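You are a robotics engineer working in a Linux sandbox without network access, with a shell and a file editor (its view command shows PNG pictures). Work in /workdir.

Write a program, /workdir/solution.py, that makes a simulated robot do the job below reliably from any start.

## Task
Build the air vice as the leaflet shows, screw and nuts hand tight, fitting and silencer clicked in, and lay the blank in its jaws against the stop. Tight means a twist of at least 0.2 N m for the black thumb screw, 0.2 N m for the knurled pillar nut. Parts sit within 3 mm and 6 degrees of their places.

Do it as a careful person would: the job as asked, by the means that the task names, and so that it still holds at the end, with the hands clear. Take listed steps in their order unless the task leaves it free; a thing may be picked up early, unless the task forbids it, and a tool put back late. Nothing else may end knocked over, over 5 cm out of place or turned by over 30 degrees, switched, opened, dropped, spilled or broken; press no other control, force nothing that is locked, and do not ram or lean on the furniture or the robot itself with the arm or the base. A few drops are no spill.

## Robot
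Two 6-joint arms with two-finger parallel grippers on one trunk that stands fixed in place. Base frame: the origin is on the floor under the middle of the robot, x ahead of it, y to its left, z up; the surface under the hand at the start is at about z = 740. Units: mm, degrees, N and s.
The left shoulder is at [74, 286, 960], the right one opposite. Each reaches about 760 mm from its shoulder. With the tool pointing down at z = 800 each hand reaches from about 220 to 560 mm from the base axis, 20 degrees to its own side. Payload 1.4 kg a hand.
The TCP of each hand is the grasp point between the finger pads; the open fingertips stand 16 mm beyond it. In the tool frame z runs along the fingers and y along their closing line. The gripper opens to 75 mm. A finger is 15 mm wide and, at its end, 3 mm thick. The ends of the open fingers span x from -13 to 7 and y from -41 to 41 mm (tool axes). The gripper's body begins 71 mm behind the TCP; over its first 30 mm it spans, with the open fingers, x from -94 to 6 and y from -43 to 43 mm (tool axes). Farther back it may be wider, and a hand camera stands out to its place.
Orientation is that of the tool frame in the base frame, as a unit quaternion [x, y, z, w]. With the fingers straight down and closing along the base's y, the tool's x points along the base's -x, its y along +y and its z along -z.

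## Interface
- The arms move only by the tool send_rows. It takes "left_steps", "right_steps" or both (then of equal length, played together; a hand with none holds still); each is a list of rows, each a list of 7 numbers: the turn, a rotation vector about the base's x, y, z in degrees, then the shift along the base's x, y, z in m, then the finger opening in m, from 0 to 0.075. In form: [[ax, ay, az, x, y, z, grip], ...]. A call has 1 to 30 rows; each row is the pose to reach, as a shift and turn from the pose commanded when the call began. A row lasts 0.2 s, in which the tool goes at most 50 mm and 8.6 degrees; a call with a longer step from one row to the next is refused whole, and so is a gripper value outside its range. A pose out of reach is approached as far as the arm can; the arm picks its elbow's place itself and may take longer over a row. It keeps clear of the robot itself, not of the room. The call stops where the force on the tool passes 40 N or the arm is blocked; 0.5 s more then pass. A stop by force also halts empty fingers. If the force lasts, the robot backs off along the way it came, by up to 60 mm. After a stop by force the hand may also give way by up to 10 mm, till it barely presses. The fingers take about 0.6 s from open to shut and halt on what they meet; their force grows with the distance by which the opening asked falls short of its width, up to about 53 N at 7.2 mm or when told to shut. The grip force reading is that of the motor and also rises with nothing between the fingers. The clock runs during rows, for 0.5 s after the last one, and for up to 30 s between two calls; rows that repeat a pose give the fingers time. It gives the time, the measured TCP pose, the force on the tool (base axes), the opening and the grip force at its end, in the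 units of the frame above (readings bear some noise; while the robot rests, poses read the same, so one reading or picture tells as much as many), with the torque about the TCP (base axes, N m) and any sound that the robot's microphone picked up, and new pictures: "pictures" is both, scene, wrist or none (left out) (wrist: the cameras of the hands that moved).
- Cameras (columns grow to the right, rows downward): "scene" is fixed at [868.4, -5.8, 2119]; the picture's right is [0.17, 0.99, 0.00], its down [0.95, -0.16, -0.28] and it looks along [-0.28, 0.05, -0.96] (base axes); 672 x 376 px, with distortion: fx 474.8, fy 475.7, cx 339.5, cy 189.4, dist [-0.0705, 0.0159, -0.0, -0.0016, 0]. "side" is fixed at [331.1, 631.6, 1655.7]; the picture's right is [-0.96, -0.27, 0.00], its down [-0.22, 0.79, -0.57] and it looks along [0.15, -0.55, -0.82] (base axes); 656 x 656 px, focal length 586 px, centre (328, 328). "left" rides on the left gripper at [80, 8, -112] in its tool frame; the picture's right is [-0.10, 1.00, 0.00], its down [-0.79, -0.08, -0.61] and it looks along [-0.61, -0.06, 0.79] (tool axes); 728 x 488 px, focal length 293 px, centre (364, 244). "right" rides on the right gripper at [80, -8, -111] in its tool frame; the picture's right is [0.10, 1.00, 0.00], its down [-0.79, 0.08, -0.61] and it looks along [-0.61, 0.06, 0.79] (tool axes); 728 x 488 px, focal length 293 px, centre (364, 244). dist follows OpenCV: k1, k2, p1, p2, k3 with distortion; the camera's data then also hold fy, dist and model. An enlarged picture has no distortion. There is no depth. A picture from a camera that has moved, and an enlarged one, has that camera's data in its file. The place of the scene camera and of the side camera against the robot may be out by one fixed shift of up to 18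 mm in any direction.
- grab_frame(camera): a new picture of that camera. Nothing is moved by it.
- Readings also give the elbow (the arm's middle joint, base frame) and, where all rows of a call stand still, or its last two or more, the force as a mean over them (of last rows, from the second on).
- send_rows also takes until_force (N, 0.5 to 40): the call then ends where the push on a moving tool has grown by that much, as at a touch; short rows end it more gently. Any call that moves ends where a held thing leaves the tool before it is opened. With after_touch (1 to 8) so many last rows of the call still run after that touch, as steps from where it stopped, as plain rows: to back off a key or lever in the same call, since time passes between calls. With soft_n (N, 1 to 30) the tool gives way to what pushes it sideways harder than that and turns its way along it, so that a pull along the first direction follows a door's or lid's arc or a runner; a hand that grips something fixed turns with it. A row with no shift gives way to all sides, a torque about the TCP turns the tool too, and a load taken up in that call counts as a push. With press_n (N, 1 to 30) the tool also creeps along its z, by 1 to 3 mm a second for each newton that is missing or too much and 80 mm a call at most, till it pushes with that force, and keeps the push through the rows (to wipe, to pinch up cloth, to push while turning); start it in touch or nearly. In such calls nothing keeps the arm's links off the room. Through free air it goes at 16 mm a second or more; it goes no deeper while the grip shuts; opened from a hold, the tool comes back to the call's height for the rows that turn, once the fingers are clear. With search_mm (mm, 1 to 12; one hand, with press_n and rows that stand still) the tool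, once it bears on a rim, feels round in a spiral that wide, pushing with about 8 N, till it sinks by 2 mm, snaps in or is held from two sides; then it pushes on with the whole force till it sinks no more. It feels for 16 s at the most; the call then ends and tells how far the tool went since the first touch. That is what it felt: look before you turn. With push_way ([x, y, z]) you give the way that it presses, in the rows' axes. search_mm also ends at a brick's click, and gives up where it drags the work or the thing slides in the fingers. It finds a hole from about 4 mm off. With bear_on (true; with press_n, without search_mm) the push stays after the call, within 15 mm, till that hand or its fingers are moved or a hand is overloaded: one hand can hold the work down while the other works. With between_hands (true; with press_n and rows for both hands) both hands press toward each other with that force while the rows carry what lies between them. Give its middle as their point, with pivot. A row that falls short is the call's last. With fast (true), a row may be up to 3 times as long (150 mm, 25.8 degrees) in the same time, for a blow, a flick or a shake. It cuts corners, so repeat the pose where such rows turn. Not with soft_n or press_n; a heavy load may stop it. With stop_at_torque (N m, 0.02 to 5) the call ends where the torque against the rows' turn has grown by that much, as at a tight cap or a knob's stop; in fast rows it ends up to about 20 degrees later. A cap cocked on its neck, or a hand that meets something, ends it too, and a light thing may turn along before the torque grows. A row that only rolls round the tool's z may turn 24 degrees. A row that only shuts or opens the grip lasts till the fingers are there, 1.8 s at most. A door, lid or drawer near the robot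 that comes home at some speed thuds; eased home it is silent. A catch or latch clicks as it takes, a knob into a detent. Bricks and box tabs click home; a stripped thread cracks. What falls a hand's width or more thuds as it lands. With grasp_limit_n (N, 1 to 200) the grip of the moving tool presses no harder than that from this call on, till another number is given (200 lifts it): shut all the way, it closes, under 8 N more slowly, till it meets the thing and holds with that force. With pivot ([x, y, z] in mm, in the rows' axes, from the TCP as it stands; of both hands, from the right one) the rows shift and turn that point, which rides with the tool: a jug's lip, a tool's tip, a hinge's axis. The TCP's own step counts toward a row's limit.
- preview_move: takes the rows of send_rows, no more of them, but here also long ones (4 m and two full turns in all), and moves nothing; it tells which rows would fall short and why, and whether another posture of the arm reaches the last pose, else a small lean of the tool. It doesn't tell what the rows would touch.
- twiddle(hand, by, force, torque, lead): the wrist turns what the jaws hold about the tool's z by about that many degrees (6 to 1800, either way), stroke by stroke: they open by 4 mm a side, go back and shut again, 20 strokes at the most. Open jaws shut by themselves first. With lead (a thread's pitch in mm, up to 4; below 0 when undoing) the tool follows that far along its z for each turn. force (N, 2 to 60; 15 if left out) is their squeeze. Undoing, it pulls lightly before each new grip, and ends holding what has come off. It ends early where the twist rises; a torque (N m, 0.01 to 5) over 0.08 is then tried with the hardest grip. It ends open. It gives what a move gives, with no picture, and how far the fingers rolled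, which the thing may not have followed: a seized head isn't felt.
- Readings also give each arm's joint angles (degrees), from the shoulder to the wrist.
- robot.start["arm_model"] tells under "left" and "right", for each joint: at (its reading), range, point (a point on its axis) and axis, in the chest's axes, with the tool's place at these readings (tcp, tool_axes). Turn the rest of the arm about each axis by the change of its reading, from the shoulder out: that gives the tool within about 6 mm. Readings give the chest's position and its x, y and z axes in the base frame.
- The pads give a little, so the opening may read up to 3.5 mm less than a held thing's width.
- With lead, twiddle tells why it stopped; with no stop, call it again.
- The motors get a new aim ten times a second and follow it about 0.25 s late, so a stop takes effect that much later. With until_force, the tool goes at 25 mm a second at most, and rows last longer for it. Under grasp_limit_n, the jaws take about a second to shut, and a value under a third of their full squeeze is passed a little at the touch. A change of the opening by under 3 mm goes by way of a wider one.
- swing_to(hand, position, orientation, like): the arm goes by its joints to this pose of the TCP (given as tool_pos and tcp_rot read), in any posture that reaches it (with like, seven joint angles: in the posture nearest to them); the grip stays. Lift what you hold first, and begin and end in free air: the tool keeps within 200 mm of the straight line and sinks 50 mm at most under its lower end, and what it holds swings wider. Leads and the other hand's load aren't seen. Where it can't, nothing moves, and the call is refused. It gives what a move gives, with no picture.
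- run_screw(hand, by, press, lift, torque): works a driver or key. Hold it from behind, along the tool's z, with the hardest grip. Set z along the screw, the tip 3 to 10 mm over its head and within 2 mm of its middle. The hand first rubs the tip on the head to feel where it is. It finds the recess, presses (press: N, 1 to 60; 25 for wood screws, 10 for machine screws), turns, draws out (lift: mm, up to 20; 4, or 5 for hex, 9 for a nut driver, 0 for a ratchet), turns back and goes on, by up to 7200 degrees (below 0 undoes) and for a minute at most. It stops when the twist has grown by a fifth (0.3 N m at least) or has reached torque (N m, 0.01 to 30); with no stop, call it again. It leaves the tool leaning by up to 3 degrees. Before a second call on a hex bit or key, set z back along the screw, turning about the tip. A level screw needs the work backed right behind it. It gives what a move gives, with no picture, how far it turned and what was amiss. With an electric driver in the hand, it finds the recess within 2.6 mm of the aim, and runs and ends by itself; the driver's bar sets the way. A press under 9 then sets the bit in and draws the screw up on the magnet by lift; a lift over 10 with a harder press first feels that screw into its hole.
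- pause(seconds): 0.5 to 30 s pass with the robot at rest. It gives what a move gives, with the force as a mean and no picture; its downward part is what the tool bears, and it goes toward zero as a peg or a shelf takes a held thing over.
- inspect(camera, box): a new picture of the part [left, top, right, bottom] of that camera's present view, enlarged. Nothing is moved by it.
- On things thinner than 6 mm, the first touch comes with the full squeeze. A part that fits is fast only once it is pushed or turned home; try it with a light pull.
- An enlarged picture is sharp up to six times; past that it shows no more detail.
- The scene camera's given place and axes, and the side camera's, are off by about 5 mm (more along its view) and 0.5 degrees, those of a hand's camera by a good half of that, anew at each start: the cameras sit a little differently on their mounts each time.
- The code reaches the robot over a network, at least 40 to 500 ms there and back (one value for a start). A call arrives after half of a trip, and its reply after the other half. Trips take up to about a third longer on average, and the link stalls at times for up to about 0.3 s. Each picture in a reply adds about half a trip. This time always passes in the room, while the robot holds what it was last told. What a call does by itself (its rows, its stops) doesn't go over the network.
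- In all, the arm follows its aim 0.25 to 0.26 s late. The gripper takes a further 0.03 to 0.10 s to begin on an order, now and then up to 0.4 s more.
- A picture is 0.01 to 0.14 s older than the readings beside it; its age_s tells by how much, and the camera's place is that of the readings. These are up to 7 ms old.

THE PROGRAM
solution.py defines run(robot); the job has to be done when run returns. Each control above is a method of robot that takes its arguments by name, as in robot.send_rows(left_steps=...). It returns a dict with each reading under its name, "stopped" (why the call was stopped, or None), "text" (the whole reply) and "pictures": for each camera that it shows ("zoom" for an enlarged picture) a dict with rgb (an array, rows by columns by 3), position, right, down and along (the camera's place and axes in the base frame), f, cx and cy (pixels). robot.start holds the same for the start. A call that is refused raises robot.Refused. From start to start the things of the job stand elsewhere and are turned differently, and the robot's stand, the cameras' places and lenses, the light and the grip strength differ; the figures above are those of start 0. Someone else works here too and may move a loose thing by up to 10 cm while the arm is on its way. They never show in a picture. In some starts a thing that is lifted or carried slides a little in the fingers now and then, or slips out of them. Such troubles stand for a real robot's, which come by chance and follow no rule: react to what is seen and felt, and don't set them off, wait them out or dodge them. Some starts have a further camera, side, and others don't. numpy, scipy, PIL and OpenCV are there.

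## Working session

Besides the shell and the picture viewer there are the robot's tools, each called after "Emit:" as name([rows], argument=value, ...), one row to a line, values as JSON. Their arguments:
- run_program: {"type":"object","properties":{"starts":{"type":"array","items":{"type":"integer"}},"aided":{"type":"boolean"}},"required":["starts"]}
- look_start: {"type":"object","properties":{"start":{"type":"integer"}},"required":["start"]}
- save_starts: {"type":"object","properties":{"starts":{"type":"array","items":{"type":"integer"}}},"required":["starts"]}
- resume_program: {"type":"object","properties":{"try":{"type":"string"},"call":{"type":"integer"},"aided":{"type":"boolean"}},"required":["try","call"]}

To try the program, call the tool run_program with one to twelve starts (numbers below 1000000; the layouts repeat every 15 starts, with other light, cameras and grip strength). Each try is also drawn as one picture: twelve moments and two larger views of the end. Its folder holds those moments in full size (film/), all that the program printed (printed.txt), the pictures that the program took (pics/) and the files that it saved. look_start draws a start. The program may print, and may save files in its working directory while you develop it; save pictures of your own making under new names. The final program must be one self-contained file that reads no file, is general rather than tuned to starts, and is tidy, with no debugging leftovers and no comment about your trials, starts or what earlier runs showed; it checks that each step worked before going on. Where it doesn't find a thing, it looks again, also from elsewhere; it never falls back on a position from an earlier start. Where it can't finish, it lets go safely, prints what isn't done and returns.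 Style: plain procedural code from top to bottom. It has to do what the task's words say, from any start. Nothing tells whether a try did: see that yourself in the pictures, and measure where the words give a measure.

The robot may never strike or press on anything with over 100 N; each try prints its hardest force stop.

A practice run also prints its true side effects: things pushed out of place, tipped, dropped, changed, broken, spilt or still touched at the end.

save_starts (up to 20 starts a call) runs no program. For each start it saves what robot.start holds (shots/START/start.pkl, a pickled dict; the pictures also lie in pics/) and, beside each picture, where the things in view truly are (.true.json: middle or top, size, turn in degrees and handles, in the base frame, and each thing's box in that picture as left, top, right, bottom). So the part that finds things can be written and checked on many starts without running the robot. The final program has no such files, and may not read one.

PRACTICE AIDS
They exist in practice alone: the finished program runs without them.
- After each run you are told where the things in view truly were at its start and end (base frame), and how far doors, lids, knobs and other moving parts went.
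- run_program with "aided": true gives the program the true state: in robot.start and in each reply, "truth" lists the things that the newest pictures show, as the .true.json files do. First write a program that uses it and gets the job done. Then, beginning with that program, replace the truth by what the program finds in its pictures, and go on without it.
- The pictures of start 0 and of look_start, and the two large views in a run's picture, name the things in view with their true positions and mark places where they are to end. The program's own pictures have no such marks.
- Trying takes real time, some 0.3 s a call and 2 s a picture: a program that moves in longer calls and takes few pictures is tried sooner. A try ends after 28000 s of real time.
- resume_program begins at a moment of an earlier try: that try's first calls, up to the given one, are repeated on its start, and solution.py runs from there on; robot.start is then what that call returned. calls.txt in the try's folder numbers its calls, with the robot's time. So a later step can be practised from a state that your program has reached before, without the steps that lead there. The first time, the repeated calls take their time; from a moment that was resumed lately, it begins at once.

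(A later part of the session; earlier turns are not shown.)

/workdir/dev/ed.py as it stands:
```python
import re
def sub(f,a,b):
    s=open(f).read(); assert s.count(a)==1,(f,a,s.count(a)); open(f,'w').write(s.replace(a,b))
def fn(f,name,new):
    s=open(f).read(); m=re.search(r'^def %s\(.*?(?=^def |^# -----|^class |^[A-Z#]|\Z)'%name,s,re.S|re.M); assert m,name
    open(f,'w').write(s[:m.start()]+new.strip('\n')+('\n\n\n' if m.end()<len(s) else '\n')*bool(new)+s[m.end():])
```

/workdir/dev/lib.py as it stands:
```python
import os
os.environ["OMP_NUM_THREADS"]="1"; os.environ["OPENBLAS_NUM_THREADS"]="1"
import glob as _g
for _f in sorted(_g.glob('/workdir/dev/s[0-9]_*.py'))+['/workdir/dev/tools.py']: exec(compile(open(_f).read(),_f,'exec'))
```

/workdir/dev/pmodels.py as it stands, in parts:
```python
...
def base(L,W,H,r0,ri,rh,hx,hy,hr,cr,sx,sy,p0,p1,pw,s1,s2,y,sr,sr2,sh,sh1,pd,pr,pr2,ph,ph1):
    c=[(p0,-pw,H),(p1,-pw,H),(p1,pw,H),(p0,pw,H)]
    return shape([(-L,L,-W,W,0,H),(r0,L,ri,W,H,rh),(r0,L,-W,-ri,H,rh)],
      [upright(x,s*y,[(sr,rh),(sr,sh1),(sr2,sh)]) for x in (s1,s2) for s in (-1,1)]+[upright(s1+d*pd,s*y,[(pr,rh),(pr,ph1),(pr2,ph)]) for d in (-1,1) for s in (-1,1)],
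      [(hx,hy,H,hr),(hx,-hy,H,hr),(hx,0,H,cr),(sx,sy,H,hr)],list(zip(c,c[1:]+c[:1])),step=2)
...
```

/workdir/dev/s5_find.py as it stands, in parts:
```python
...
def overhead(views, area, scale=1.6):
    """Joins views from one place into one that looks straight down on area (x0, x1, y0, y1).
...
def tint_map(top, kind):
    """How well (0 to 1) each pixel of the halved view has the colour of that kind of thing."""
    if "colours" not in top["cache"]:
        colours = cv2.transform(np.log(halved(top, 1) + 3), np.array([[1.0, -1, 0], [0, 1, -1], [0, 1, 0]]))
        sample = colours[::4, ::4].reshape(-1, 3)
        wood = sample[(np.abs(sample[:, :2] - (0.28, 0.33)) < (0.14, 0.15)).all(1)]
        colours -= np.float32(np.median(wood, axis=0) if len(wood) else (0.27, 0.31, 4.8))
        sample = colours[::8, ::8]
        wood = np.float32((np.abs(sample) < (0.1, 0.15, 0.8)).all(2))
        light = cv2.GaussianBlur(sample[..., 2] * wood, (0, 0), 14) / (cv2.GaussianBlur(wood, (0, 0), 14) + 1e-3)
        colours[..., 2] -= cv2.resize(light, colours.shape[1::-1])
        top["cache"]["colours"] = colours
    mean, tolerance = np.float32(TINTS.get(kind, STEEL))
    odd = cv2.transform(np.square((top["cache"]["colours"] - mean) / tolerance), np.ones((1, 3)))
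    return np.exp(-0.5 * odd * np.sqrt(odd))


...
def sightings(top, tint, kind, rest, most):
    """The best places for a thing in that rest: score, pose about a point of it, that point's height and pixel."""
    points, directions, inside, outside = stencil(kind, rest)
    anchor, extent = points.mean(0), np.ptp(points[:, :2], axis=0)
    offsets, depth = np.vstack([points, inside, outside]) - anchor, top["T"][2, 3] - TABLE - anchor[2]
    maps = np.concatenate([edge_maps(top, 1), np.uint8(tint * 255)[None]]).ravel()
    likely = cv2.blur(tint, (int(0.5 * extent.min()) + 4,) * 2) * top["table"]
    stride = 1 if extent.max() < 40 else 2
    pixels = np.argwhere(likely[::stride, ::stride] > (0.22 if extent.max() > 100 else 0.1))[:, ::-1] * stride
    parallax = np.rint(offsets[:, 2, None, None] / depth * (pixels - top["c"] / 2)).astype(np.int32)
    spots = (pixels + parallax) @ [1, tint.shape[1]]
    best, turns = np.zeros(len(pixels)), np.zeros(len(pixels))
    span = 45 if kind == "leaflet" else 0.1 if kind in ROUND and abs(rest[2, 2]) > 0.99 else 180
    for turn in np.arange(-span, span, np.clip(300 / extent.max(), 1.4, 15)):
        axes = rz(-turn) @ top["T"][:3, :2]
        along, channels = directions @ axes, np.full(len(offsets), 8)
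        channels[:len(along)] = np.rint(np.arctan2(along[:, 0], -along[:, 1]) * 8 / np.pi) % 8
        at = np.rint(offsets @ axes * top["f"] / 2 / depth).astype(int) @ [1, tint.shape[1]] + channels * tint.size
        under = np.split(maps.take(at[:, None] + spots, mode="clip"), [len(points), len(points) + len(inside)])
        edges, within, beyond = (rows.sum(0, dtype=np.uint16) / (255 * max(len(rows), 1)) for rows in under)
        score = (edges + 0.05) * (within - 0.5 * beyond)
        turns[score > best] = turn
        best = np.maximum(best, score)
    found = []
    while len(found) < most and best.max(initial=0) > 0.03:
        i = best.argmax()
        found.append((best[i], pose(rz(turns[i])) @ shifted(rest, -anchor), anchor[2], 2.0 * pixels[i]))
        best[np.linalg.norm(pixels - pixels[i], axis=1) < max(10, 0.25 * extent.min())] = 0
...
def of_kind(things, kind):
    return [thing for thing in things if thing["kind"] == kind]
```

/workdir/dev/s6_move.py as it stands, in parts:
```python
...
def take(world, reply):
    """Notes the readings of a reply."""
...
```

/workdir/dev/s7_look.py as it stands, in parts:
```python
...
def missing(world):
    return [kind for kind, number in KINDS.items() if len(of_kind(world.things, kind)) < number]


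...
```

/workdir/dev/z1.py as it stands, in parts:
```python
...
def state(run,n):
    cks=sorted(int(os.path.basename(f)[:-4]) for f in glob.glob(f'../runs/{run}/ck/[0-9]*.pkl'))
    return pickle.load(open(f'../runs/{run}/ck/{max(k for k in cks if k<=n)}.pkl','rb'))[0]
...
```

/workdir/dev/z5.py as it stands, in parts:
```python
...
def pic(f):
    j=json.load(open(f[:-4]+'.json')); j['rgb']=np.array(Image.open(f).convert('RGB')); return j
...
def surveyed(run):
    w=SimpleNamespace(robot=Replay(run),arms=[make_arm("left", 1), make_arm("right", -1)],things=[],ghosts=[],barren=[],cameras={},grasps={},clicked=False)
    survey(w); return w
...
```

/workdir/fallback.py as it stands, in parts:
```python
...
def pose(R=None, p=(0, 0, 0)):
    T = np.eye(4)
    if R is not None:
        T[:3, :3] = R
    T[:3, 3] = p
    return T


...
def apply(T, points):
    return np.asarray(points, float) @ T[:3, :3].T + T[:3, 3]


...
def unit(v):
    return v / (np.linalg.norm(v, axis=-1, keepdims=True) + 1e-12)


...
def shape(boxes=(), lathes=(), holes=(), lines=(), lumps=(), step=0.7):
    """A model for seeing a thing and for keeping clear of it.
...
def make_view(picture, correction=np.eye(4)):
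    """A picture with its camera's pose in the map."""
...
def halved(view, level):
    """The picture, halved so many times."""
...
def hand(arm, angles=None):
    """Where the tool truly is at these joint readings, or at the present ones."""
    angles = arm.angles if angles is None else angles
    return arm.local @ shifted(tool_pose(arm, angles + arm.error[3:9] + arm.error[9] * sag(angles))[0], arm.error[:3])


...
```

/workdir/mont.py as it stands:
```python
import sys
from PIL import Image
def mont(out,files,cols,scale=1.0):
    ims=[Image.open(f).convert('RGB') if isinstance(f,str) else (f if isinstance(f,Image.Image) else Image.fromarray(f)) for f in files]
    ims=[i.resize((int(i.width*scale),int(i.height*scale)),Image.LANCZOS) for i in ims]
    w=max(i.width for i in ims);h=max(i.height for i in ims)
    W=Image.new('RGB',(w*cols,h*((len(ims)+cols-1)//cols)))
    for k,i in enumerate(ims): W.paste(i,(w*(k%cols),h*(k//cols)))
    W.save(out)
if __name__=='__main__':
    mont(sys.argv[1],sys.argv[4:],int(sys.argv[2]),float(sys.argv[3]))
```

View /workdir/v/m.png

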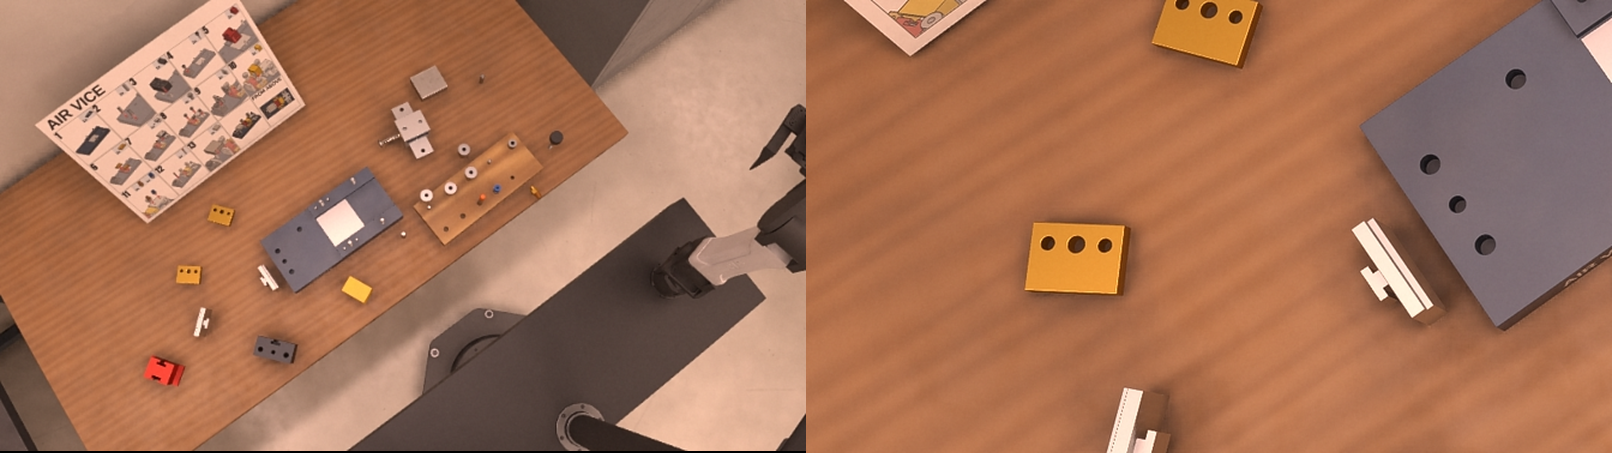

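```bash
cd /workdir/dev; cat > z8.py <<'E'
from z5 import *
fs={}
for f in sorted(glob.glob('../shots/*/pics/000_scene.png')): fs[int(f.split('/')[2])]=f
for f in sorted(glob.glob('../runs/0[3-6]*_start*/pics/003_scene.png')): fs[int(f.split('start')[1].split('/')[0])]=f
rows=[]
for k,f in sorted(fs.items()):
    top=overhead([make_view(pic(f))],(100,1100,-950,950),1.0)
    colours = cv2.transform(np.log(halved(top, 1) + 3), np.array([[1.0, -1, 0], [0, 1, -1], [0, 1, 0]]))
    true=np.median(colours[200:350:2,250:700:2].reshape(-1,3),0)
    sample = colours[::4, ::4].reshape(-1, 3)
    old=np.median(sample[(np.abs(sample[:, :2] - (0.28, 0.33)) < (0.14, 0.15)).all(1)],0)
    warmth=sample[:,0]+sample[:,1]
    wood=sample[np.abs(warmth-np.percentile(warmth,88))<0.1]; new=np.median(wood,0)
    rows.append([k,*true,*(old-true),*(new-true)])
rows=np.array(rows); print(len(rows)); print(np.percentile(rows[:,1:],[0,3,50,97,100],axis=0))
print(rows[np.abs(rows[:,[4,5,7,8]]).max(1)>0.025]); print(rows[np.argsort(-np.abs(rows[:,1]-.28))[:6],:3],rows[np.argsort(-np.abs(rows[:,2]-.33))[:6],:3])
E
python3 z8.py
```

```text
132
[[ 0.15  0.17  4.26 -0.14 -0.17 -0.14  0.01  0.   -0.15]
 [ 0.19  0.21  4.55  0.01  0.01 -0.11  0.01  0.01 -0.12]
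 [ 0.25  0.3   4.74  0.02  0.03 -0.05  0.02  0.03 -0.05]
 [ 0.32  0.37  4.99  0.03  0.05 -0.01  0.03  0.06 -0.01]
 [ 0.45  0.41  5.03  0.03  0.05  0.02  0.04  0.07  0.  ]]
[[  1.     0.19   0.25   4.83   0.02   0.05  -0.04   0.03   0.05  -0.05]
 [  2.     0.22   0.27   4.81   0.02   0.02  -0.12   0.02   0.03  -0.12]
 [  3.     0.3    0.34   4.72   0.02   0.03  -0.07   0.02   0.03  -0.07]
 [  4.     0.3    0.3    4.69   0.02   0.03  -0.03   0.02   0.04  -0.03]
 [  5.     0.2    0.26   4.94   0.03   0.05  -0.06   0.03   0.06  -0.07]
 [  7.     0.23   0.29   4.86   0.02   0.04  -0.05   0.02   0.05  -0.05]
 [  8.     0.33   0.35   4.54   0.01   0.02  -0.05   0.02   0.03  -0.05]
 [  9.     0.26   0.34   4.64   0.02   0.03  -0.05   0.02   0.03  -0.05]
 [ 10.     0.25   0.3    4.75   0.02   0.03  -0.02   0.02   0.03  -0.02]
 [ 11.     0.28   0.31   4.9    0.02   0.03  -0.1    0.03   0.04  -0.12]
 [ 12.     0.34   0.35   4.7    0.02   0.04  -0.04   0.03   0.05  -0.04]
 [ 13.     0.28   0.36   4.82   0.02   0.02  -0.04   0.02   0.03  -0.04]
 [ 14.     0.28   0.32   4.94   0.02   0.02  -0.02   0.02   0.03  -0.03]
 [ 15.     0.28   0.31   4.73   0.02   0.03  -0.02   0.02   0.04  -0.03]
 [ 16.     0.24   0.3    4.73   0.02   0.03  -0.06   0.02   0.04  -0.06]
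 [ 19.     0.22   0.21   4.67   0.03   0.04  -0.06   0.03   0.05  -0.07]
 [ 20.     0.28   0.36   4.79   0.02   0.02  -0.06   0.02   0.03  -0.06]
 [ 21.     0.32   0.41   4.68   0.01   0.01   0.     0.02   0.03  -0.02]
 [ 22.     0.22   0.33   4.85   0.02   0.02  -0.07   0.02   0.03  -0.07]
 [ 23.     0.24   0.31   4.73   0.02   0.02  -0.06   0.02   0.03  -0.06]
 [ 24.     0.26   0.31   4.71   0.02   0.02  -0.05   0.02   0.03  -0.05]
 [ 25.     0.22   0.3    4.74   0.02   0.03  -0.02   0.02   0.04  -0.02]
 [ 27.     0.22   0.28   4.78   0.03   0.05  -0.09   0.04   0.06  -0.12]
 [ 28.     0.25   0.33   4.64   0.01   0.02  -0.02   0.02   0.03  -0.03]
 [ 29.     0.25   0.3    4.76   0.02   0.02  -0.03   0.02   0.03  -0.04]
 [ 30.     0.28   0.33   4.62   0.01   0.02  -0.03   0.02   0.03  -0.05]
 [ 31.     0.28   0.31   4.52   0.02   0.05  -0.07   0.03   0.06  -0.08]
 [ 34.     0.26   0.3    4.73   0.02   0.03  -0.05   0.03   0.04  -0.06]
 [ 35.     0.23   0.29   4.81   0.03   0.04  -0.11   0.04   0.05  -0.12]
 [ 36.     0.26   0.31   4.84   0.02   0.03  -0.03   0.02   0.03  -0.02]
 [ 37.     0.26   0.31   5.03   0.02   0.03  -0.07   0.02   0.04  -0.08]
 [ 38.     0.22   0.29   5.01   0.02   0.03  -0.06   0.02   0.03  -0.06]
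 [ 39.     0.25   0.26   4.69   0.02   0.03  -0.08   0.02   0.03  -0.08]
 [ 40.     0.27   0.3    4.63   0.02   0.03  -0.02   0.02   0.03  -0.02]
 [ 42.     0.25   0.28   4.8    0.02   0.04  -0.06   0.03   0.04  -0.06]
 [ 43.     0.28   0.34   4.89   0.02   0.03  -0.07   0.02   0.03  -0.08]
 [ 44.     0.31   0.36   4.26   0.02   0.03  -0.04   0.02   0.04  -0.05]
 [ 45.     0.24   0.3    4.59   0.02   0.02  -0.01   0.02   0.03  -0.01]
 [ 46.     0.27   0.32   4.74   0.02   0.04  -0.05   0.03   0.05  -0.05]
 [ 49.     0.25   0.26   4.63   0.02   0.04  -0.04   0.02   0.04  -0.04]
 [ 50.     0.27   0.33   4.66   0.02   0.03  -0.02   0.02   0.03  -0.02]
 [ 51.     0.22   0.27   4.99   0.03   0.04  -0.12   0.03   0.05  -0.14]
 [ 52.     0.27   0.32   4.83   0.02   0.04  -0.03   0.02   0.04  -0.03]
 [ 54.     0.24   0.28   4.76   0.02   0.03  -0.09   0.03   0.04  -0.1 ]
 [ 57.     0.21   0.23   4.94   0.03   0.05  -0.12   0.04   0.06  -0.13]
 [ 58.     0.33   0.37   4.8    0.01   0.02  -0.05   0.02   0.03  -0.06]
 [ 60.     0.28   0.35   4.8    0.02   0.02  -0.05   0.02   0.03  -0.06]
 [ 64.     0.24   0.25   4.83   0.02   0.02  -0.04   0.02   0.03  -0.03]
 [ 67.     0.25   0.31   4.91   0.03   0.03  -0.09   0.03   0.04  -0.1 ]
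 [ 72.     0.25   0.27   4.67   0.02   0.04  -0.05   0.02   0.04  -0.05]
 [ 75.     0.26   0.31   4.68   0.01   0.02  -0.03   0.02   0.03  -0.04]
 [ 79.     0.21   0.21   4.82   0.03   0.05  -0.1    0.03   0.05  -0.11]
 [ 82.     0.24   0.3    4.66   0.02   0.03  -0.04   0.03   0.04  -0.05]
 [ 87.     0.17   0.17   4.55   0.03   0.05  -0.09   0.03   0.05  -0.08]
 [ 94.     0.25   0.28   4.77   0.02   0.03  -0.04   0.02   0.03  -0.04]
 [109.     0.25   0.34   4.56   0.02   0.04  -0.09   0.02   0.05  -0.1 ]
 [111.     0.26   0.33   4.92   0.02   0.03  -0.09   0.03   0.03  -0.09]
 [112.     0.23   0.27   4.73   0.02   0.03  -0.06   0.02   0.04  -0.07]
 [114.     0.28   0.31   4.79   0.02   0.03  -0.09   0.03   0.04  -0.1 ]
 [115.     0.27   0.35   4.83   0.02   0.03  -0.03   0.03   0.04  -0.04]
 [117.     0.26   0.31   4.82   0.02   0.03  -0.05   0.02   0.03  -0.05]
 [119.     0.3    0.35   4.74   0.02   0.03  -0.04   0.02   0.03  -0.04]
 [120.     0.23   0.24   4.81   0.02   0.04  -0.02   0.02   0.04  -0.02]
 [123.     0.23   0.28   4.94   0.02   0.02  -0.14   0.03   0.02  -0.15]
 [124.     0.24   0.31   4.67   0.02   0.04  -0.05   0.03   0.05  -0.06]
 [125.     0.19   0.27   4.73   0.02   0.03  -0.05   0.02   0.03  -0.06]
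 [126.     0.2    0.21   4.79   0.03   0.04  -0.08   0.03   0.04  -0.09]
 [127.     0.25   0.3    4.85   0.02   0.03  -0.03   0.02   0.03  -0.03]
 [128.     0.25   0.31   4.78   0.03   0.03  -0.1    0.03   0.04  -0.11]
 [129.     0.24   0.25   4.73   0.02   0.03  -0.05   0.02   0.03  -0.06]
 [130.     0.23   0.34   4.7    0.02   0.02   0.     0.02   0.03  -0.  ]
 [132.     0.28   0.32   4.6    0.03   0.05  -0.06   0.03   0.05  -0.06]
 [133.     0.25   0.37   4.6    0.01   0.02  -0.06   0.01   0.03  -0.06]
 [134.     0.45   0.39   4.68  -0.14  -0.17   0.02   0.01   0.02  -0.02]
 [135.     0.27   0.29   4.7    0.02   0.03  -0.05   0.02   0.03  -0.05]
 [136.     0.25   0.3    4.61   0.02   0.04  -0.06   0.02   0.04  -0.06]
 [167.     0.22   0.3    4.63   0.02   0.03  -0.02   0.02   0.03  -0.01]
 [191.     0.28   0.3    4.9    0.01   0.02  -0.05   0.01   0.03  -0.05]
 [300.     0.27   0.33   4.79   0.02   0.03  -0.02   0.02   0.04  -0.02]
 [301.     0.27   0.33   4.72   0.02   0.03  -0.06   0.02   0.03  -0.06]
 [303.     0.24   0.28   4.62   0.03   0.05  -0.04   0.03   0.06  -0.03]
 [304.     0.23   0.27   4.6    0.03   0.05  -0.02   0.03   0.05  -0.03]
 [305.     0.27   0.34   4.66   0.02   0.03  -0.08   0.02   0.03  -0.07]
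 [307.     0.2    0.28   4.85   0.03   0.04  -0.1    0.03   0.05  -0.1 ]
 [308.     0.25   0.3    4.67   0.02   0.04  -0.01   0.02   0.04  -0.01]
 [309.     0.24   0.24   4.56   0.02   0.03  -0.06   0.02   0.03  -0.06]
 [310.     0.28   0.34   4.81   0.02   0.03  -0.02   0.03   0.04  -0.02]
 [312.     0.21   0.24   4.67   0.03   0.05  -0.05   0.04   0.06  -0.06]
 [313.     0.24   0.26   4.64   0.02   0.03  -0.06   0.02   0.03  -0.06]
 [315.     0.22   0.29   4.92   0.02   0.03  -0.04   0.02   0.03  -0.04]
 [316.     0.24   0.31   4.7    0.03   0.04  -0.1    0.03   0.05  -0.11]
 [318.     0.24   0.27   4.72   0.02   0.04  -0.07   0.02   0.04  -0.07]
 [319.     0.29   0.36   4.98   0.02   0.05  -0.07   0.03   0.07  -0.08]
 [320.     0.32   0.35   4.62   0.02   0.04  -0.05   0.02   0.04  -0.05]
 [321.     0.24   0.34   4.85   0.02   0.02  -0.07   0.02   0.03  -0.08]
 [322.     0.24   0.29   4.67   0.02   0.03  -0.05   0.02   0.03  -0.05]]
[[134.     0.45   0.39]
 [ 71.     0.15   0.23]
 [314.     0.17   0.2 ]
 [ 87.     0.17   0.17]
 [125.     0.19   0.27]
 [  1.     0.19   0.25]] [[ 87.     0.17   0.17]
 [314.     0.17   0.2 ]
 [ 79.     0.21   0.21]
 [ 92.     0.21   0.21]
 [ 19.     0.22   0.21]
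 [126.     0.2    0.21]]
```

```bash
cd /workdir/dev; cat > z9.py <<'E'
from z5 import *
import resource
lib.trace=lib.trace_view=lambda *a:None
for run in sys.argv[1:]:
    t0=time.time(); w=surveyed(run); r=of_kind(w.things,'rack')
    print(run,'%.0fs %dMB'%(time.time()-t0,resource.getrusage(0).ru_maxrss/1024),'base %.2f'%w.base['clear'],r and '%.2f'%r[0]['clear'],len(of_kind(w.things,'leaflet')),missing(w),flush=True)
E
python3 z9.py 064_start125 &  python3 z9.py 064_start127; wait; python3 - <<'E'
from ed import *
sub('s5_find.py','''        wood = sample[(np.abs(sample[:, :2] - (0.28, 0.33)) < (0.14, 0.15)).all(1)]
        colours -= np.float32(np.median(wood, axis=0) if len(wood) else (0.27, 0.31, 4.8))
''','''        warmth = sample[:, 0] + sample[:, 1]
        colours -= np.median(sample[np.abs(warmth - np.sort(warmth)[-len(warmth) // 8]) < 0.16], axis=0)
''')
sub('s5_find.py','''    parallax = np.rint(offsets[:, 2, None, None] / depth * (pixels - top["c"] / 2)).astype(np.int32)
    spots = (pixels + parallax) @ [1, tint.shape[1]]
''','''    spots = [np.int32(np.rint(pixels + rise / depth * (pixels - top["c"] / 2)) @ [1, tint.shape[1]]) for rise in offsets[:, 2]]
''')
sub('s5_find.py','''        under = np.split(maps.take(at[:, None] + spots, mode="clip"), [len(points), len(points) + len(inside)])
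''','''        under = np.array([maps.take(shift + row, mode="clip") for shift, row in zip(at.tolist(), spots)])
        under = np.split(under, [len(points), len(points) + len(inside)])
''')
E
python3 z9.py 064_start125 064_start132 064_start136 056_start87 &  python3 z9.py 064_start127 064_start134 064_start126 057_start122; wait
```

```text
064_start127 23s 674MB base 1.42 1.18 1 []
064_start125 28s 680MB base 1.46 1.24 1 []
064_start127 16s 250MB base 1.42 1.18 1 []
064_start125 16s 252MB base 1.46 1.24 1 []
064_start134 12s 273MB base 1.47 1.13 1 ['silencer', 'dowel']
064_start132 14s 281MB base 1.35 1.23 1 []
064_start126 14s 276MB base 1.20 1.18 1 []
064_start136 16s 281MB base 1.41 1.31 1 []
056_start87 14s 282MB base 1.46 1.28 1 []
057_start122 19s 283MB base 1.22 0.80 1 ['slider', 'fixed', 'keeper', 'soft']
```

```bash
cd /workdir; X="bear height peck bearings vice alight gripped held group"; W=130 dev/G 064_start126 142 220 $X closely site| head -24; echo =====;  W=130 dev/G 064_start127 668 807 $X | head -30; echo ====; W=130 dev/G 064_start129 523 606 $X | head -14; echo ====; W=130 dev/G 064_start130 827 895 $X | head -14
```

```text
142 HOME? dowel 0.92 76 [0.1 0.1 0.27 -0.31 -0.45 -0.]
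142 DONE dowel
142 plan fitting right pick 0.00 direct 0.00 0.00 via 1000.00 tilt 0.23 J3 117.53
155 plan silencer right pick 0.00 direct 0.00 0.00 via 1000.00 tilt 0.08 J3 105.36
166 plan nut right pick 0.00 direct 0.00 0.00 via 1000.00 tilt 0.24 J3 77.83
177 plan nut right pick 0.00 direct 0.00 0.00 via 1000.00 tilt 0.28 J3 68.51
187 plan nut right pick 0.06 direct 0.12 0.12 via 1000.00 tilt 19.52 J3 90.74
198 TROUBLE the dowel is out of reach
214 gone fitting 0.42 [390. 60. 754.]
214 gone nut 0.19 [390. -390. 759.]
214 gone nut 0.22 [460. -430. 759.]
219 examine ['dowel'] [493. -88. 758.] dowel 0.75 [485. -103. 742.] 90.39
219 TROUBLE the dowel is out of reach
=====
668 DROP fitting [505. -8. 848.]
668 TROUBLE drop
685 examine ['fitting'] [507. -31. 767.] fitting 0.78 [504. -33. 775.] 0.35
685 plan fitting right pick 5.46 direct 0.58 0.36 via 4.83 tilt 45.00 J3 61.11
687 closely fitting 0.92 128 [-0.8 2.55 -0.96 -0.02 0.18 -0.95]
688 TROUBLE the fingers have landed on something beside the fitting
705 examine ['fitting'] [504. -32. 775.] fitting 0.57 [505. -41. 786.] 1.39
712 examine ['fitting'] [417. 737. 758.] fitting 0.38 [406. 762. 758.] 112.55
716 examine ['fitting'] [506. -31. 767.] fitting -0.08 [530. -22. 770.] 119.94
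720 examine ['fitting'] [412. -17. 773.] fitting 0.40 [385. -35. 776.] 43.25
727 examine ['fitting'] [432. -219. 761.] fitting 0.30 [436. -235. 781.] 75.28
731 examine ['fitting'] [508. -10. 813.] fitting 0.39 [500. -34. 791.] 59.68
735 examine ['fitting'] [694. -539. 758.] fitting 0.32 [677. -531. 766.] 67.03
742 examine ['fitting'] [381. 738. 758.] fitting 0.39 [387. 733. 776.] 138.28
744 examine ['fitting'] [693. 739. 758.] fitting 0.44 [675. 731. 782.] 153.67
770 HOME? fitting 0.29 60 [-0.04 -0.35 -16.61 -4.14 2.2 -0.04]
774 HOME? fitting 0.69 89 [20.2 0.54 -36.25 1.02 -0.37 2.13]
774 plan nut right pick 0.33 direct 0.27 0.00 via 1000.00 tilt 47.93 J3 119.71
779 closely nut 0.87 177 [-0.04 0.59 -0.3 0.05 0.14 0.04]
782 site False 0.13 [430. -470. 740.] gap 9
787 TROUBLE the fitting is out of reach
804 examine ['fitting'] [506. -32. 767.] fitting 0.79 [503. -32. 775.] 0.26
804 plan fitting right pick 8.29 direct 0.58 0.36 via 4.83 tilt 45.00 J3 65.78
806 closely fitting 0.93 134 [0.01 1.66 -0.76 0.11 0.11 -1.17]
807 TROUBLE the fingers have landed on something beside the fitting
====
523 DROP silencer [532. 83. 857.]
523 TROUBLE drop
542 examine ['silencer'] [528. 3. 758.] silencer 0.43 [511. 6. 773.] 60.96
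549 examine ['silencer'] [475. -200. 764.] silencer 0.29 [482. -179. 782.] 102.64
553 examine ['silencer'] [476. -145. 764.] silencer 0.21 [465. -143. 779.] 119.17
557 examine ['silencer'] [476. -263. 764.] silencer 0.22 [470. -279. 784.] 23.57
561 examine ['silencer'] [788. -483. 758.] silencer 0.25 [796. -458. 778.] 24.96
565 examine ['silencer'] [379. 26. 758.] silencer 0.30 [388. -1. 772.] 109.56
569 examine ['silencer'] [491. -482. 758.] silencer 0.32 [486. -503. 747.] 88.90
576 examine ['silencer'] [532. 77. 814.] silencer 0.32 [505. 77. 811.] 89.54
602 HOME? silencer 0.67 52 [-0.95 -1.08 -21. -0.27 -1.31 -0.06]
606 HOME? silencer 0.59 64 [1.18 -2.08 -19.99 -0.09 0.21 0.6]
606 TROUBLE the silencer is out of reach
====
827 DROP silencer [585. 136. 834.]
827 TROUBLE drop
845 examine ['silencer'] [632. 159. 773.] silencer 0.45 [615. 164. 793.] 132.82
849 examine ['silencer'] [581. 131. 814.] silencer 0.45 [568. 110. 840.] 98.92
856 examine ['silencer'] [787. -428. 758.] silencer 0.32 [757. -452. 742.] 100.34
860 examine ['silencer'] [504. -201. 761.] silencer 0.29 [485. -217. 779.] 146.82
864 examine ['silencer'] [515. -41. 761.] silencer 0.14 [495. -58. 762.] 64.44
868 examine ['silencer'] [475. -427. 758.] silencer 0.30 [457. -451. 748.] 126.28
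891 HOME? silencer 0.25 91 [-1.8 0.06 2.53 1.27 4.03 -0.02]
895 HOME? silencer 0.63 57 [-0.3 -1.95 -21.13 -0.62 -0.83 0.18]
895 TROUBLE the silencer is out of reach
```

```bash
cd /workdir; X="bear height peck bearings vice alight gripped group"; W=130 dev/G 064_start124 266 811 $X examine | head -40; W=130 dev/G 064_start124 102 146 $X; python3 mont.py v/m.png 3 0.7 runs/064_start126/o/0219*examine.jpg runs/064_start129/o/0542*examine.jpg runs/064_start130/o/0845*examine.jpg
```

```text
266 DROP screw [525. -173. 819.]
266 TROUBLE drop
299 plan screw right pick 0.76 direct 2000.00 0.19 via 8.93 tilt 33.00 J3 67.44
301 closely screw 0.71 304 [2.88 0.57 -2.51 -1.77 -0.78 0.08]
304 site False 8.87 [456. 48. 743.] gap 9
306 held screw 0.74 323 [0.74 0.24 0.48 0.39 0.3 1.31]
309 plan screw left pick 0.30 direct 0.37 0.19 via 1000.00 tilt 45.18 J3 113.64
314 closely screw 0.74 147 [-0.34 -5.93 0.8 0.08 0.4 -0.04]
317 site True 0.37 [583. 231. 759.] gap 9
322 held screw 0.93 129 [-0.56 -0.38 1.05 0.42 5.22 0.29]
342 held screw 0.93 138 [0.24 -0.07 -0.09 0.66 1.81 0.37]
362 held screw 0.94 135 [-0.01 0.03 0.04 -0.13 0.31 0.02]
382 held screw 0.95 135 [0.03 -0.01 -0.02 0.05 0.13 0.06]
402 held screw 0.94 133 [-0.01 -0. 0.02 0.05 0.01 -0.07]
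415 TROUBLE the screw does not go into its place
415 site False 1.90 [458. -78. 745.] gap 9
418 rack 0.98 369 [-0.87 -2.63 1.03 -0.68 0.23 -0.27]
418 held screw 0.89 123 [0.07 0.03 -0.14 0.22 -0.5 0.02]
437 rack 0.96 400 [0.02 -0.65 0.04 -0.17 -0.02 -0.06]
437 held screw 0.91 124 [0.04 0.01 -0.01 -0.37 0.1 -0.15]
456 rack 0.94 418 [-0.7 1.31 0.06 0.12 0.33 0.1]
456 held screw 0.93 122 [-0.05 -0.01 0.07 0.05 0.02 -0.11]
475 rack 0.94 407 [0.79 -1.17 0.07 -0.05 -0.15 -0.1]
475 held screw 0.89 122 [0.13 0. -0.14 0.3 -0.11 -0.17]
494 rack 0.94 406 [0.09 -0.48 0.18 -0.07 -0.19 0.01]
494 held screw 0.88 122 [0.04 0.01 -0.06 -0.09 -0.34 -0.21]
526 gone screw 0.32 [489. 318. 767.]
531 plan screw left pick 0.35 direct 0.31 0.19 via 1000.00 tilt 49.15 J3 145.39
533 closely screw 0.70 144 [0.71 -0.1 -1.02 -1.19 4.22 -1.81]
536 site True 0.33 [583. 231. 759.] gap 9
540 held screw 0.96 121 [-2.11 0.2 4.93 0.39 -0.23 0.2]
560 held screw 0.93 119 [0.01 -0.05 0. 0.37 0.28 0.2]
580 held screw 0.91 122 [0.1 -0.02 -0.1 0.54 0.91 0.28]
600 held screw 0.96 129 [0.09 0.02 -0.11 -0.01 1.32 -0.04]
619 held screw 0.95 129 [0.02 -0.01 0.01 0. -0.03 0.03]
635 TROUBLE the screw does not go into its place
635 site False 1.95 [458. -79. 745.] gap 9
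638 rack 0.97 365 [-1.15 -2.45 1.18 -0.64 0.29 -0.21]
638 held screw 0.89 115 [0.16 0.01 -0.11 0.06 -1.06 0.05]
657 rack 0.93 417 [0.89 -0.33 0.39 -0.14 0.16 -0.1]
102 DROP dowel [440. 196. 811.]
102 TROUBLE drop
114 gone nut 0.18 [454. -82. 774.]
119 examine ['dowel'] [423. 204. 758.] dowel 0.76 [426. 202. 746.] 88.81
119 plan dowel left pick 5.29 direct 8.85 0.04 via 5.95 tilt 51.26 J3 151.99
121 closely dowel 0.88 107 [2.67 -1.81 1.64 0.24 0.74 0.68]
124 site True 5.27 [561. 230. 778.] gap 6.50
128 held dowel 0.91 99 [1.72 0.14 -2.6 0.28 -4.64 0.32]
134 HOME? dowel 0.55 63 [0.76 -0.98 -4.78 -8.12 -2.98 -1.85]
139 HOME? dowel 0.47 78 [0.77 -0.31 0.31 -2.38 0.77 0.09]
143 HOME? dowel 0.39 50 [-7.38 19.5 -8.87 -15.25 3.61 2.34]
143 TROUBLE the dowel is not to be seen at its place
```

View /workdir/v/m.png

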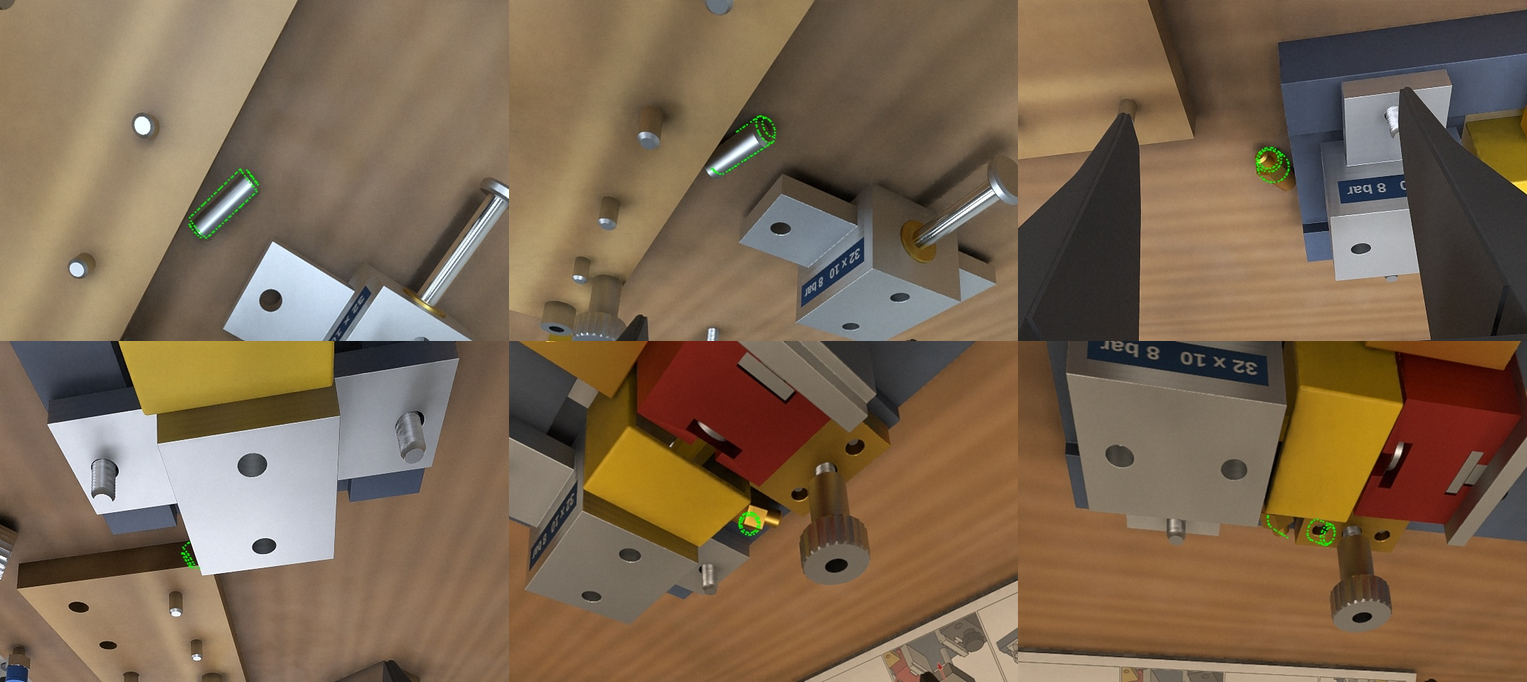

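```bash
cd /workdir; W=110 dev/G 064_start124 317 345 alight| head -36; W=110 dev/G 064_start124 740 811 alight bear vice height examine| head -30; sed -n '/^def hidden/,/^def /p' dev/s3_vision.py dev/s1_geom.py; python3 mont.py v/m.png 3 0.7 runs/064_start124/o/0342*held.jpg runs/064_start124/o/0437*held.jpg
```

```text
317 site True 0.37 [583. 231. 759.] gap 9
321 vice 0.88 558 [-0.22 0.17 0. -0. 0. 0.04]
322 bearings left 0.85 806 [0.18 0.07 0.41 0.23 -0.15 0.31] [5.82 17.08 1.61 -0.01 -0.4 0.19 0.65 -0.2 -4.3 0.
322 held screw 0.93 129 [-0.56 -0.38 1.05 0.42 5.22 0.29]
323 peck 0 [-1.7 0. 33.7] early 0
324 bear 1 0.00 [-0.1 -1.2 3.] [-3. -0.5 0.9]
324 height 32.33 of 34.50
325 bear 3 1.50 [-0.2 -0.8 3.4] [-0.9 -0.9 3.1]
325 height 32.33 of 34.50
326 bear 5 3.00 [-0.4 0.3 2.7] [-1.7 -1. 3.8]
326 height 31.96 of 34.50
327 peck 1 [-0.5 -1.1 32.5] early 0
328 bear 1 0.00 [0. -1.2 4.1] [-2.4 0.2 0.3]
328 height 31.96 of 34.50
329 bear 3 1.50 [-0.5 -0.5 4.1] [-4.7 -1.1 2.5]
329 height 32.37 of 34.50
330 bear 5 3.00 [-0.3 -0.2 2.8] [-2.4 -0.2 3.7]
330 height 32.01 of 34.50
331 peck 2 [0. 1.1 32.6] early 0
332 bear 1 0.00 [1.4 -0.5 3.9] [-3.6 -0.6 0.]
332 height 31.71 of 34.50
333 bear 3 1.50 [0.7 -0.8 4.3] [-6.1 -1.3 1.2]
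333 height 31.76 of 34.50
334 bear 5 3.00 [0.9 -0.2 3.2] [-2.5 -0.6 5.1]
334 height 32.42 of 34.50
335 peck 3 [-1.8 0.1 32.5] early 0
336 bear 1 0.00 [1. -0.2 3.9] [-4.8 -0.8 1.]
336 height 32.18 of 34.50
337 bear 3 1.50 [0.6 -1. 3.8] [-5. -0.7 1.9]
337 height 31.99 of 34.50
338 bear 5 3.00 [0.6 0.2 3.2] [-2.3 -0.6 4.3]
338 height 32.28 of 34.50
341 vice 0.89 553 [0.02 -0.02 0. -0. 0. -0.]
342 bearings left 0.84 834 [0.55 0.28 0.71 0.16 -0.15 0.12] [5.99 16.93 1.42 0. -0.48 0.23 0.64 -0.2 -4.29 0.2
342 held screw 0.93 138 [0.24 -0.07 -0.09 0.66 1.81 0.37]
343 peck 4 [1.8 -1.6 33.2] early 0
747 group base 0.88 0 [0.19 -0.2 -0. 0. 0. -0.03]
747 group rack 0.96 0 [0.05 -0.22 -0. 0. -0. -0.01]
747 gone screw 0.40 [491. 319. 767.]
752 plan screw left pick 0.35 direct 0.30 0.19 via 1000.00 tilt 49.44 J3 142.66
754 closely screw 0.69 150 [-0.53 -0.73 -0.41 -0.81 4.12 -0.61]
756 gripped 25.50 [-1.44 0.36 0.08 -0.01 -0.1 -0.]
757 site True 0.31 [583. 231. 759.] gap 9
761 held screw 0.94 130 [-1.43 -0.1 4.61 0.85 2.74 0.7]
762 peck 0 [-0.6 0.2 32.5] early 0
766 peck 1 [-0.1 -1.1 33.4] early 0
770 peck 2 [0.6 -0.3 32.9] early 0
774 peck 3 [-1.2 0.8 33.3] early 0
781 held screw 0.96 122 [-0.3 -0.05 0.34 0.8 -1.88 0.43]
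782 peck 4 [-0.4 -0.6 32.6] early 0
786 peck 5 [-0.1 0.2 32.3] early 0
790 peck 6 [-1.2 -0.6 32.5] early 0
794 peck 7 [0.5 -0.5 32.7] early 0
811 HOME? screw 0.89 129 [0.48 0.18 0.93 0.22 0.26 -0.]
811 DONE screw
811 plan slider left pick 0.13 direct 0.27 0.27 via 1000.00 tilt 30.10 J3 73.22
def hidden(points, eye, solids):
    """Which points the solids hide from eye."""
    covered = np.zeros(len(points), bool)
    length = np.linalg.norm(points - eye, axis=1)
    rays = (points - eye) / length[:, None]
    for solid in solids:
        model, grown = SHAPES[solid["kind"]], solid.get("grown", -0.05)
        to = middle(solid) - eye
        near = np.flatnonzero((to @ to - (rays @ to) ** 2 < (model["radius"] + 3) ** 2) & ~covered)
        if not len(near):
            continue
        start, ways = apply(inv(solid["T"]), eye), rays[near] @ solid["T"][:3, :3]
        to = model["centres"] - start
        i, k = np.nonzero((to * to).sum(1) - (ways @ to.T) ** 2 < (model["radii"] + 2) ** 2)
        outside = (model["planes"][..., :3] @ start + model["planes"][..., 3] - grown)[k]
        slope = np.einsum("npc,nc->np", model["planes"][k, :, :3], ways[i])
        cut = -outside / np.where(np.abs(slope) < 1e-9, 1e-9, slope)
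        enter = np.where(slope <= -1e-9, cut, 0).max(1, initial=0)
        leave = np.where(slope > -1e-9, cut, 1e9).min(1, initial=1e9)
        covered[near[i[enter < np.minimum(leave, length[near[i]])]]] = True
    return covered


def visible_edges(view, things, blockers, pixels=4.0, most=500):
```

View /workdir/v/m.png

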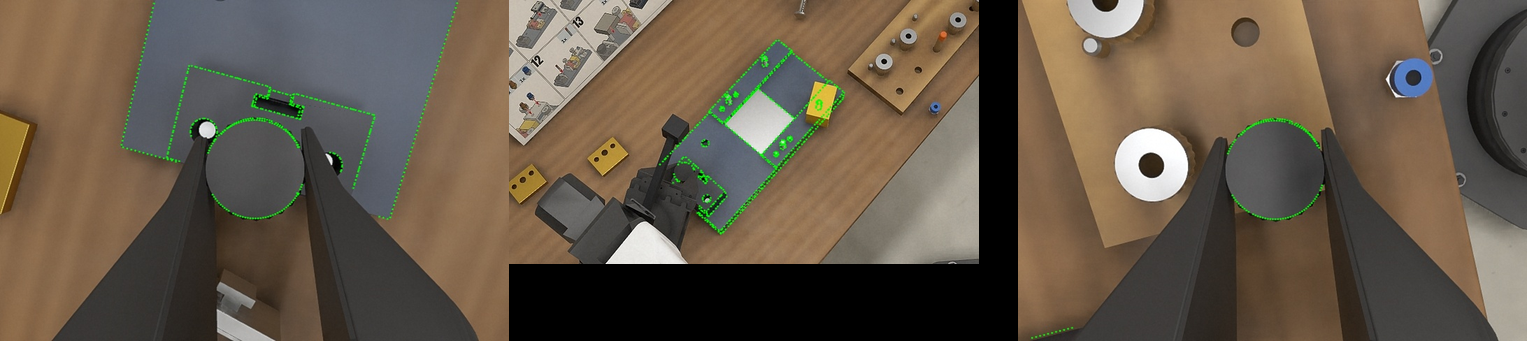

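```bash
cd /workdir/dev; cat > q8.py <<'E'
from z1 import *
out=[]
for r in sorted(glob.glob('../runs/0[56]*_start*/log.txt')):
    run=r.split('/')[2]; cur=None
    for l in open(r):
        t=l.split('] ',1)[-1].split()
        if t[:2]==['plan','screw']: cur=None
        if t[:2]==['held','screw'] and cur is None:
            n=int(l[1:].split()[0])
            try: w=state(run,n)
            except Exception: continue
            a=[a for a in w.arms if a.held]
            if not a or hand(a[0])[2,3]<790: continue
            a=a[0]; H=a.held['in_hand']; ray=unit(a.camera[:3,3]-apply(H,(0,0,60)))
            cur=[round(np.degrees(np.arctan2(H[0,2],-H[2,2]))),round(np.degrees(np.arccos(ray@H[:3,2]))),round(float(l.split('[')[2].replace(']','').split()[4])),0]; out.append(cur)
        if t[:1]==['peck'] and cur: cur[3]+=1
        if t[:1] in (['DONE'],['TROUBLE']): cur=None
print(' '.join('%d/%d/%d:%d'%tuple(c) for c in sorted(out)))
E
python3 q8.py
```

```text
-55/87/-1:1 -55/88/1:2 -50/82/0:1 -50/83/0:1 -45/78/0:1 -35/67/1:2 -25/57/0:1 -25/58/0:1 -25/58/0:1 -25/59/0:1 -25/59/0:1 -25/59/0:1 -25/59/0:1 -25/59/1:1 -25/59/1:1 0/32/0:1 0/33/0:1 0/33/0:1 0/33/0:1 0/33/0:1 0/33/0:1 0/33/0:1 0/34/0:1 0/34/0:1 0/34/0:1 0/34/0:1 0/34/0:1 0/34/0:1 0/34/0:1 0/34/0:1 0/34/1:1 0/34/1:1 0/34/2:1 0/34/2:1 0/35/1:1 5/29/0:2 5/29/0:2 10/24/0:1 10/24/0:1 10/25/-1:1 10/25/0:2 15/18/-1:1 15/18/0:1 15/19/0:1 15/20/0:1 28/7/-1:20 28/8/0:20 30/5/-2:1 30/6/0:20 30/6/3:8 35/2/-5:15 35/3/5:20 45/11/-1:1 45/12/0:1 50/16/-1:1 50/16/0:1 50/19/0:1
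```

```bash
cd /workdir/dev; sed -i "s/'screw'/K/g; s/^out=\[\]/out=[]; K=sys.argv[1]/; s/(0,0,60)/PINCHES[K][0][0]/; s/<790/<765/; s/^print.*/print(K,' '.join('%d:%d'%(c[0],c[3]) for c in sorted(out) if c[0]>12 or c[3]>4))/" q8.py; for k in nut dowel pin fitting silencer; do python3 q8.py $k; done; python3 - <<'E'
from lib import *
for t in (25,-25):
    R=ry(-t)@DOWN; H=inv(pose(R)); print(t,np.degrees(np.arctan2(H[0,2],-H[2,2])))
E
```

```text
nut 20:1 30:1 30:1 75:2 140:1 140:1
dowel -55:5 0:5 15:1 15:1 15:1 15:1 15:1 125:2 125:2 165:1 180:1
pin 
fitting 0:5 50:1 55:3 95:1
silencer 20:1 50:3 90:1 100:1
25 -25.000000000000004
-25 25.000000000000004
```

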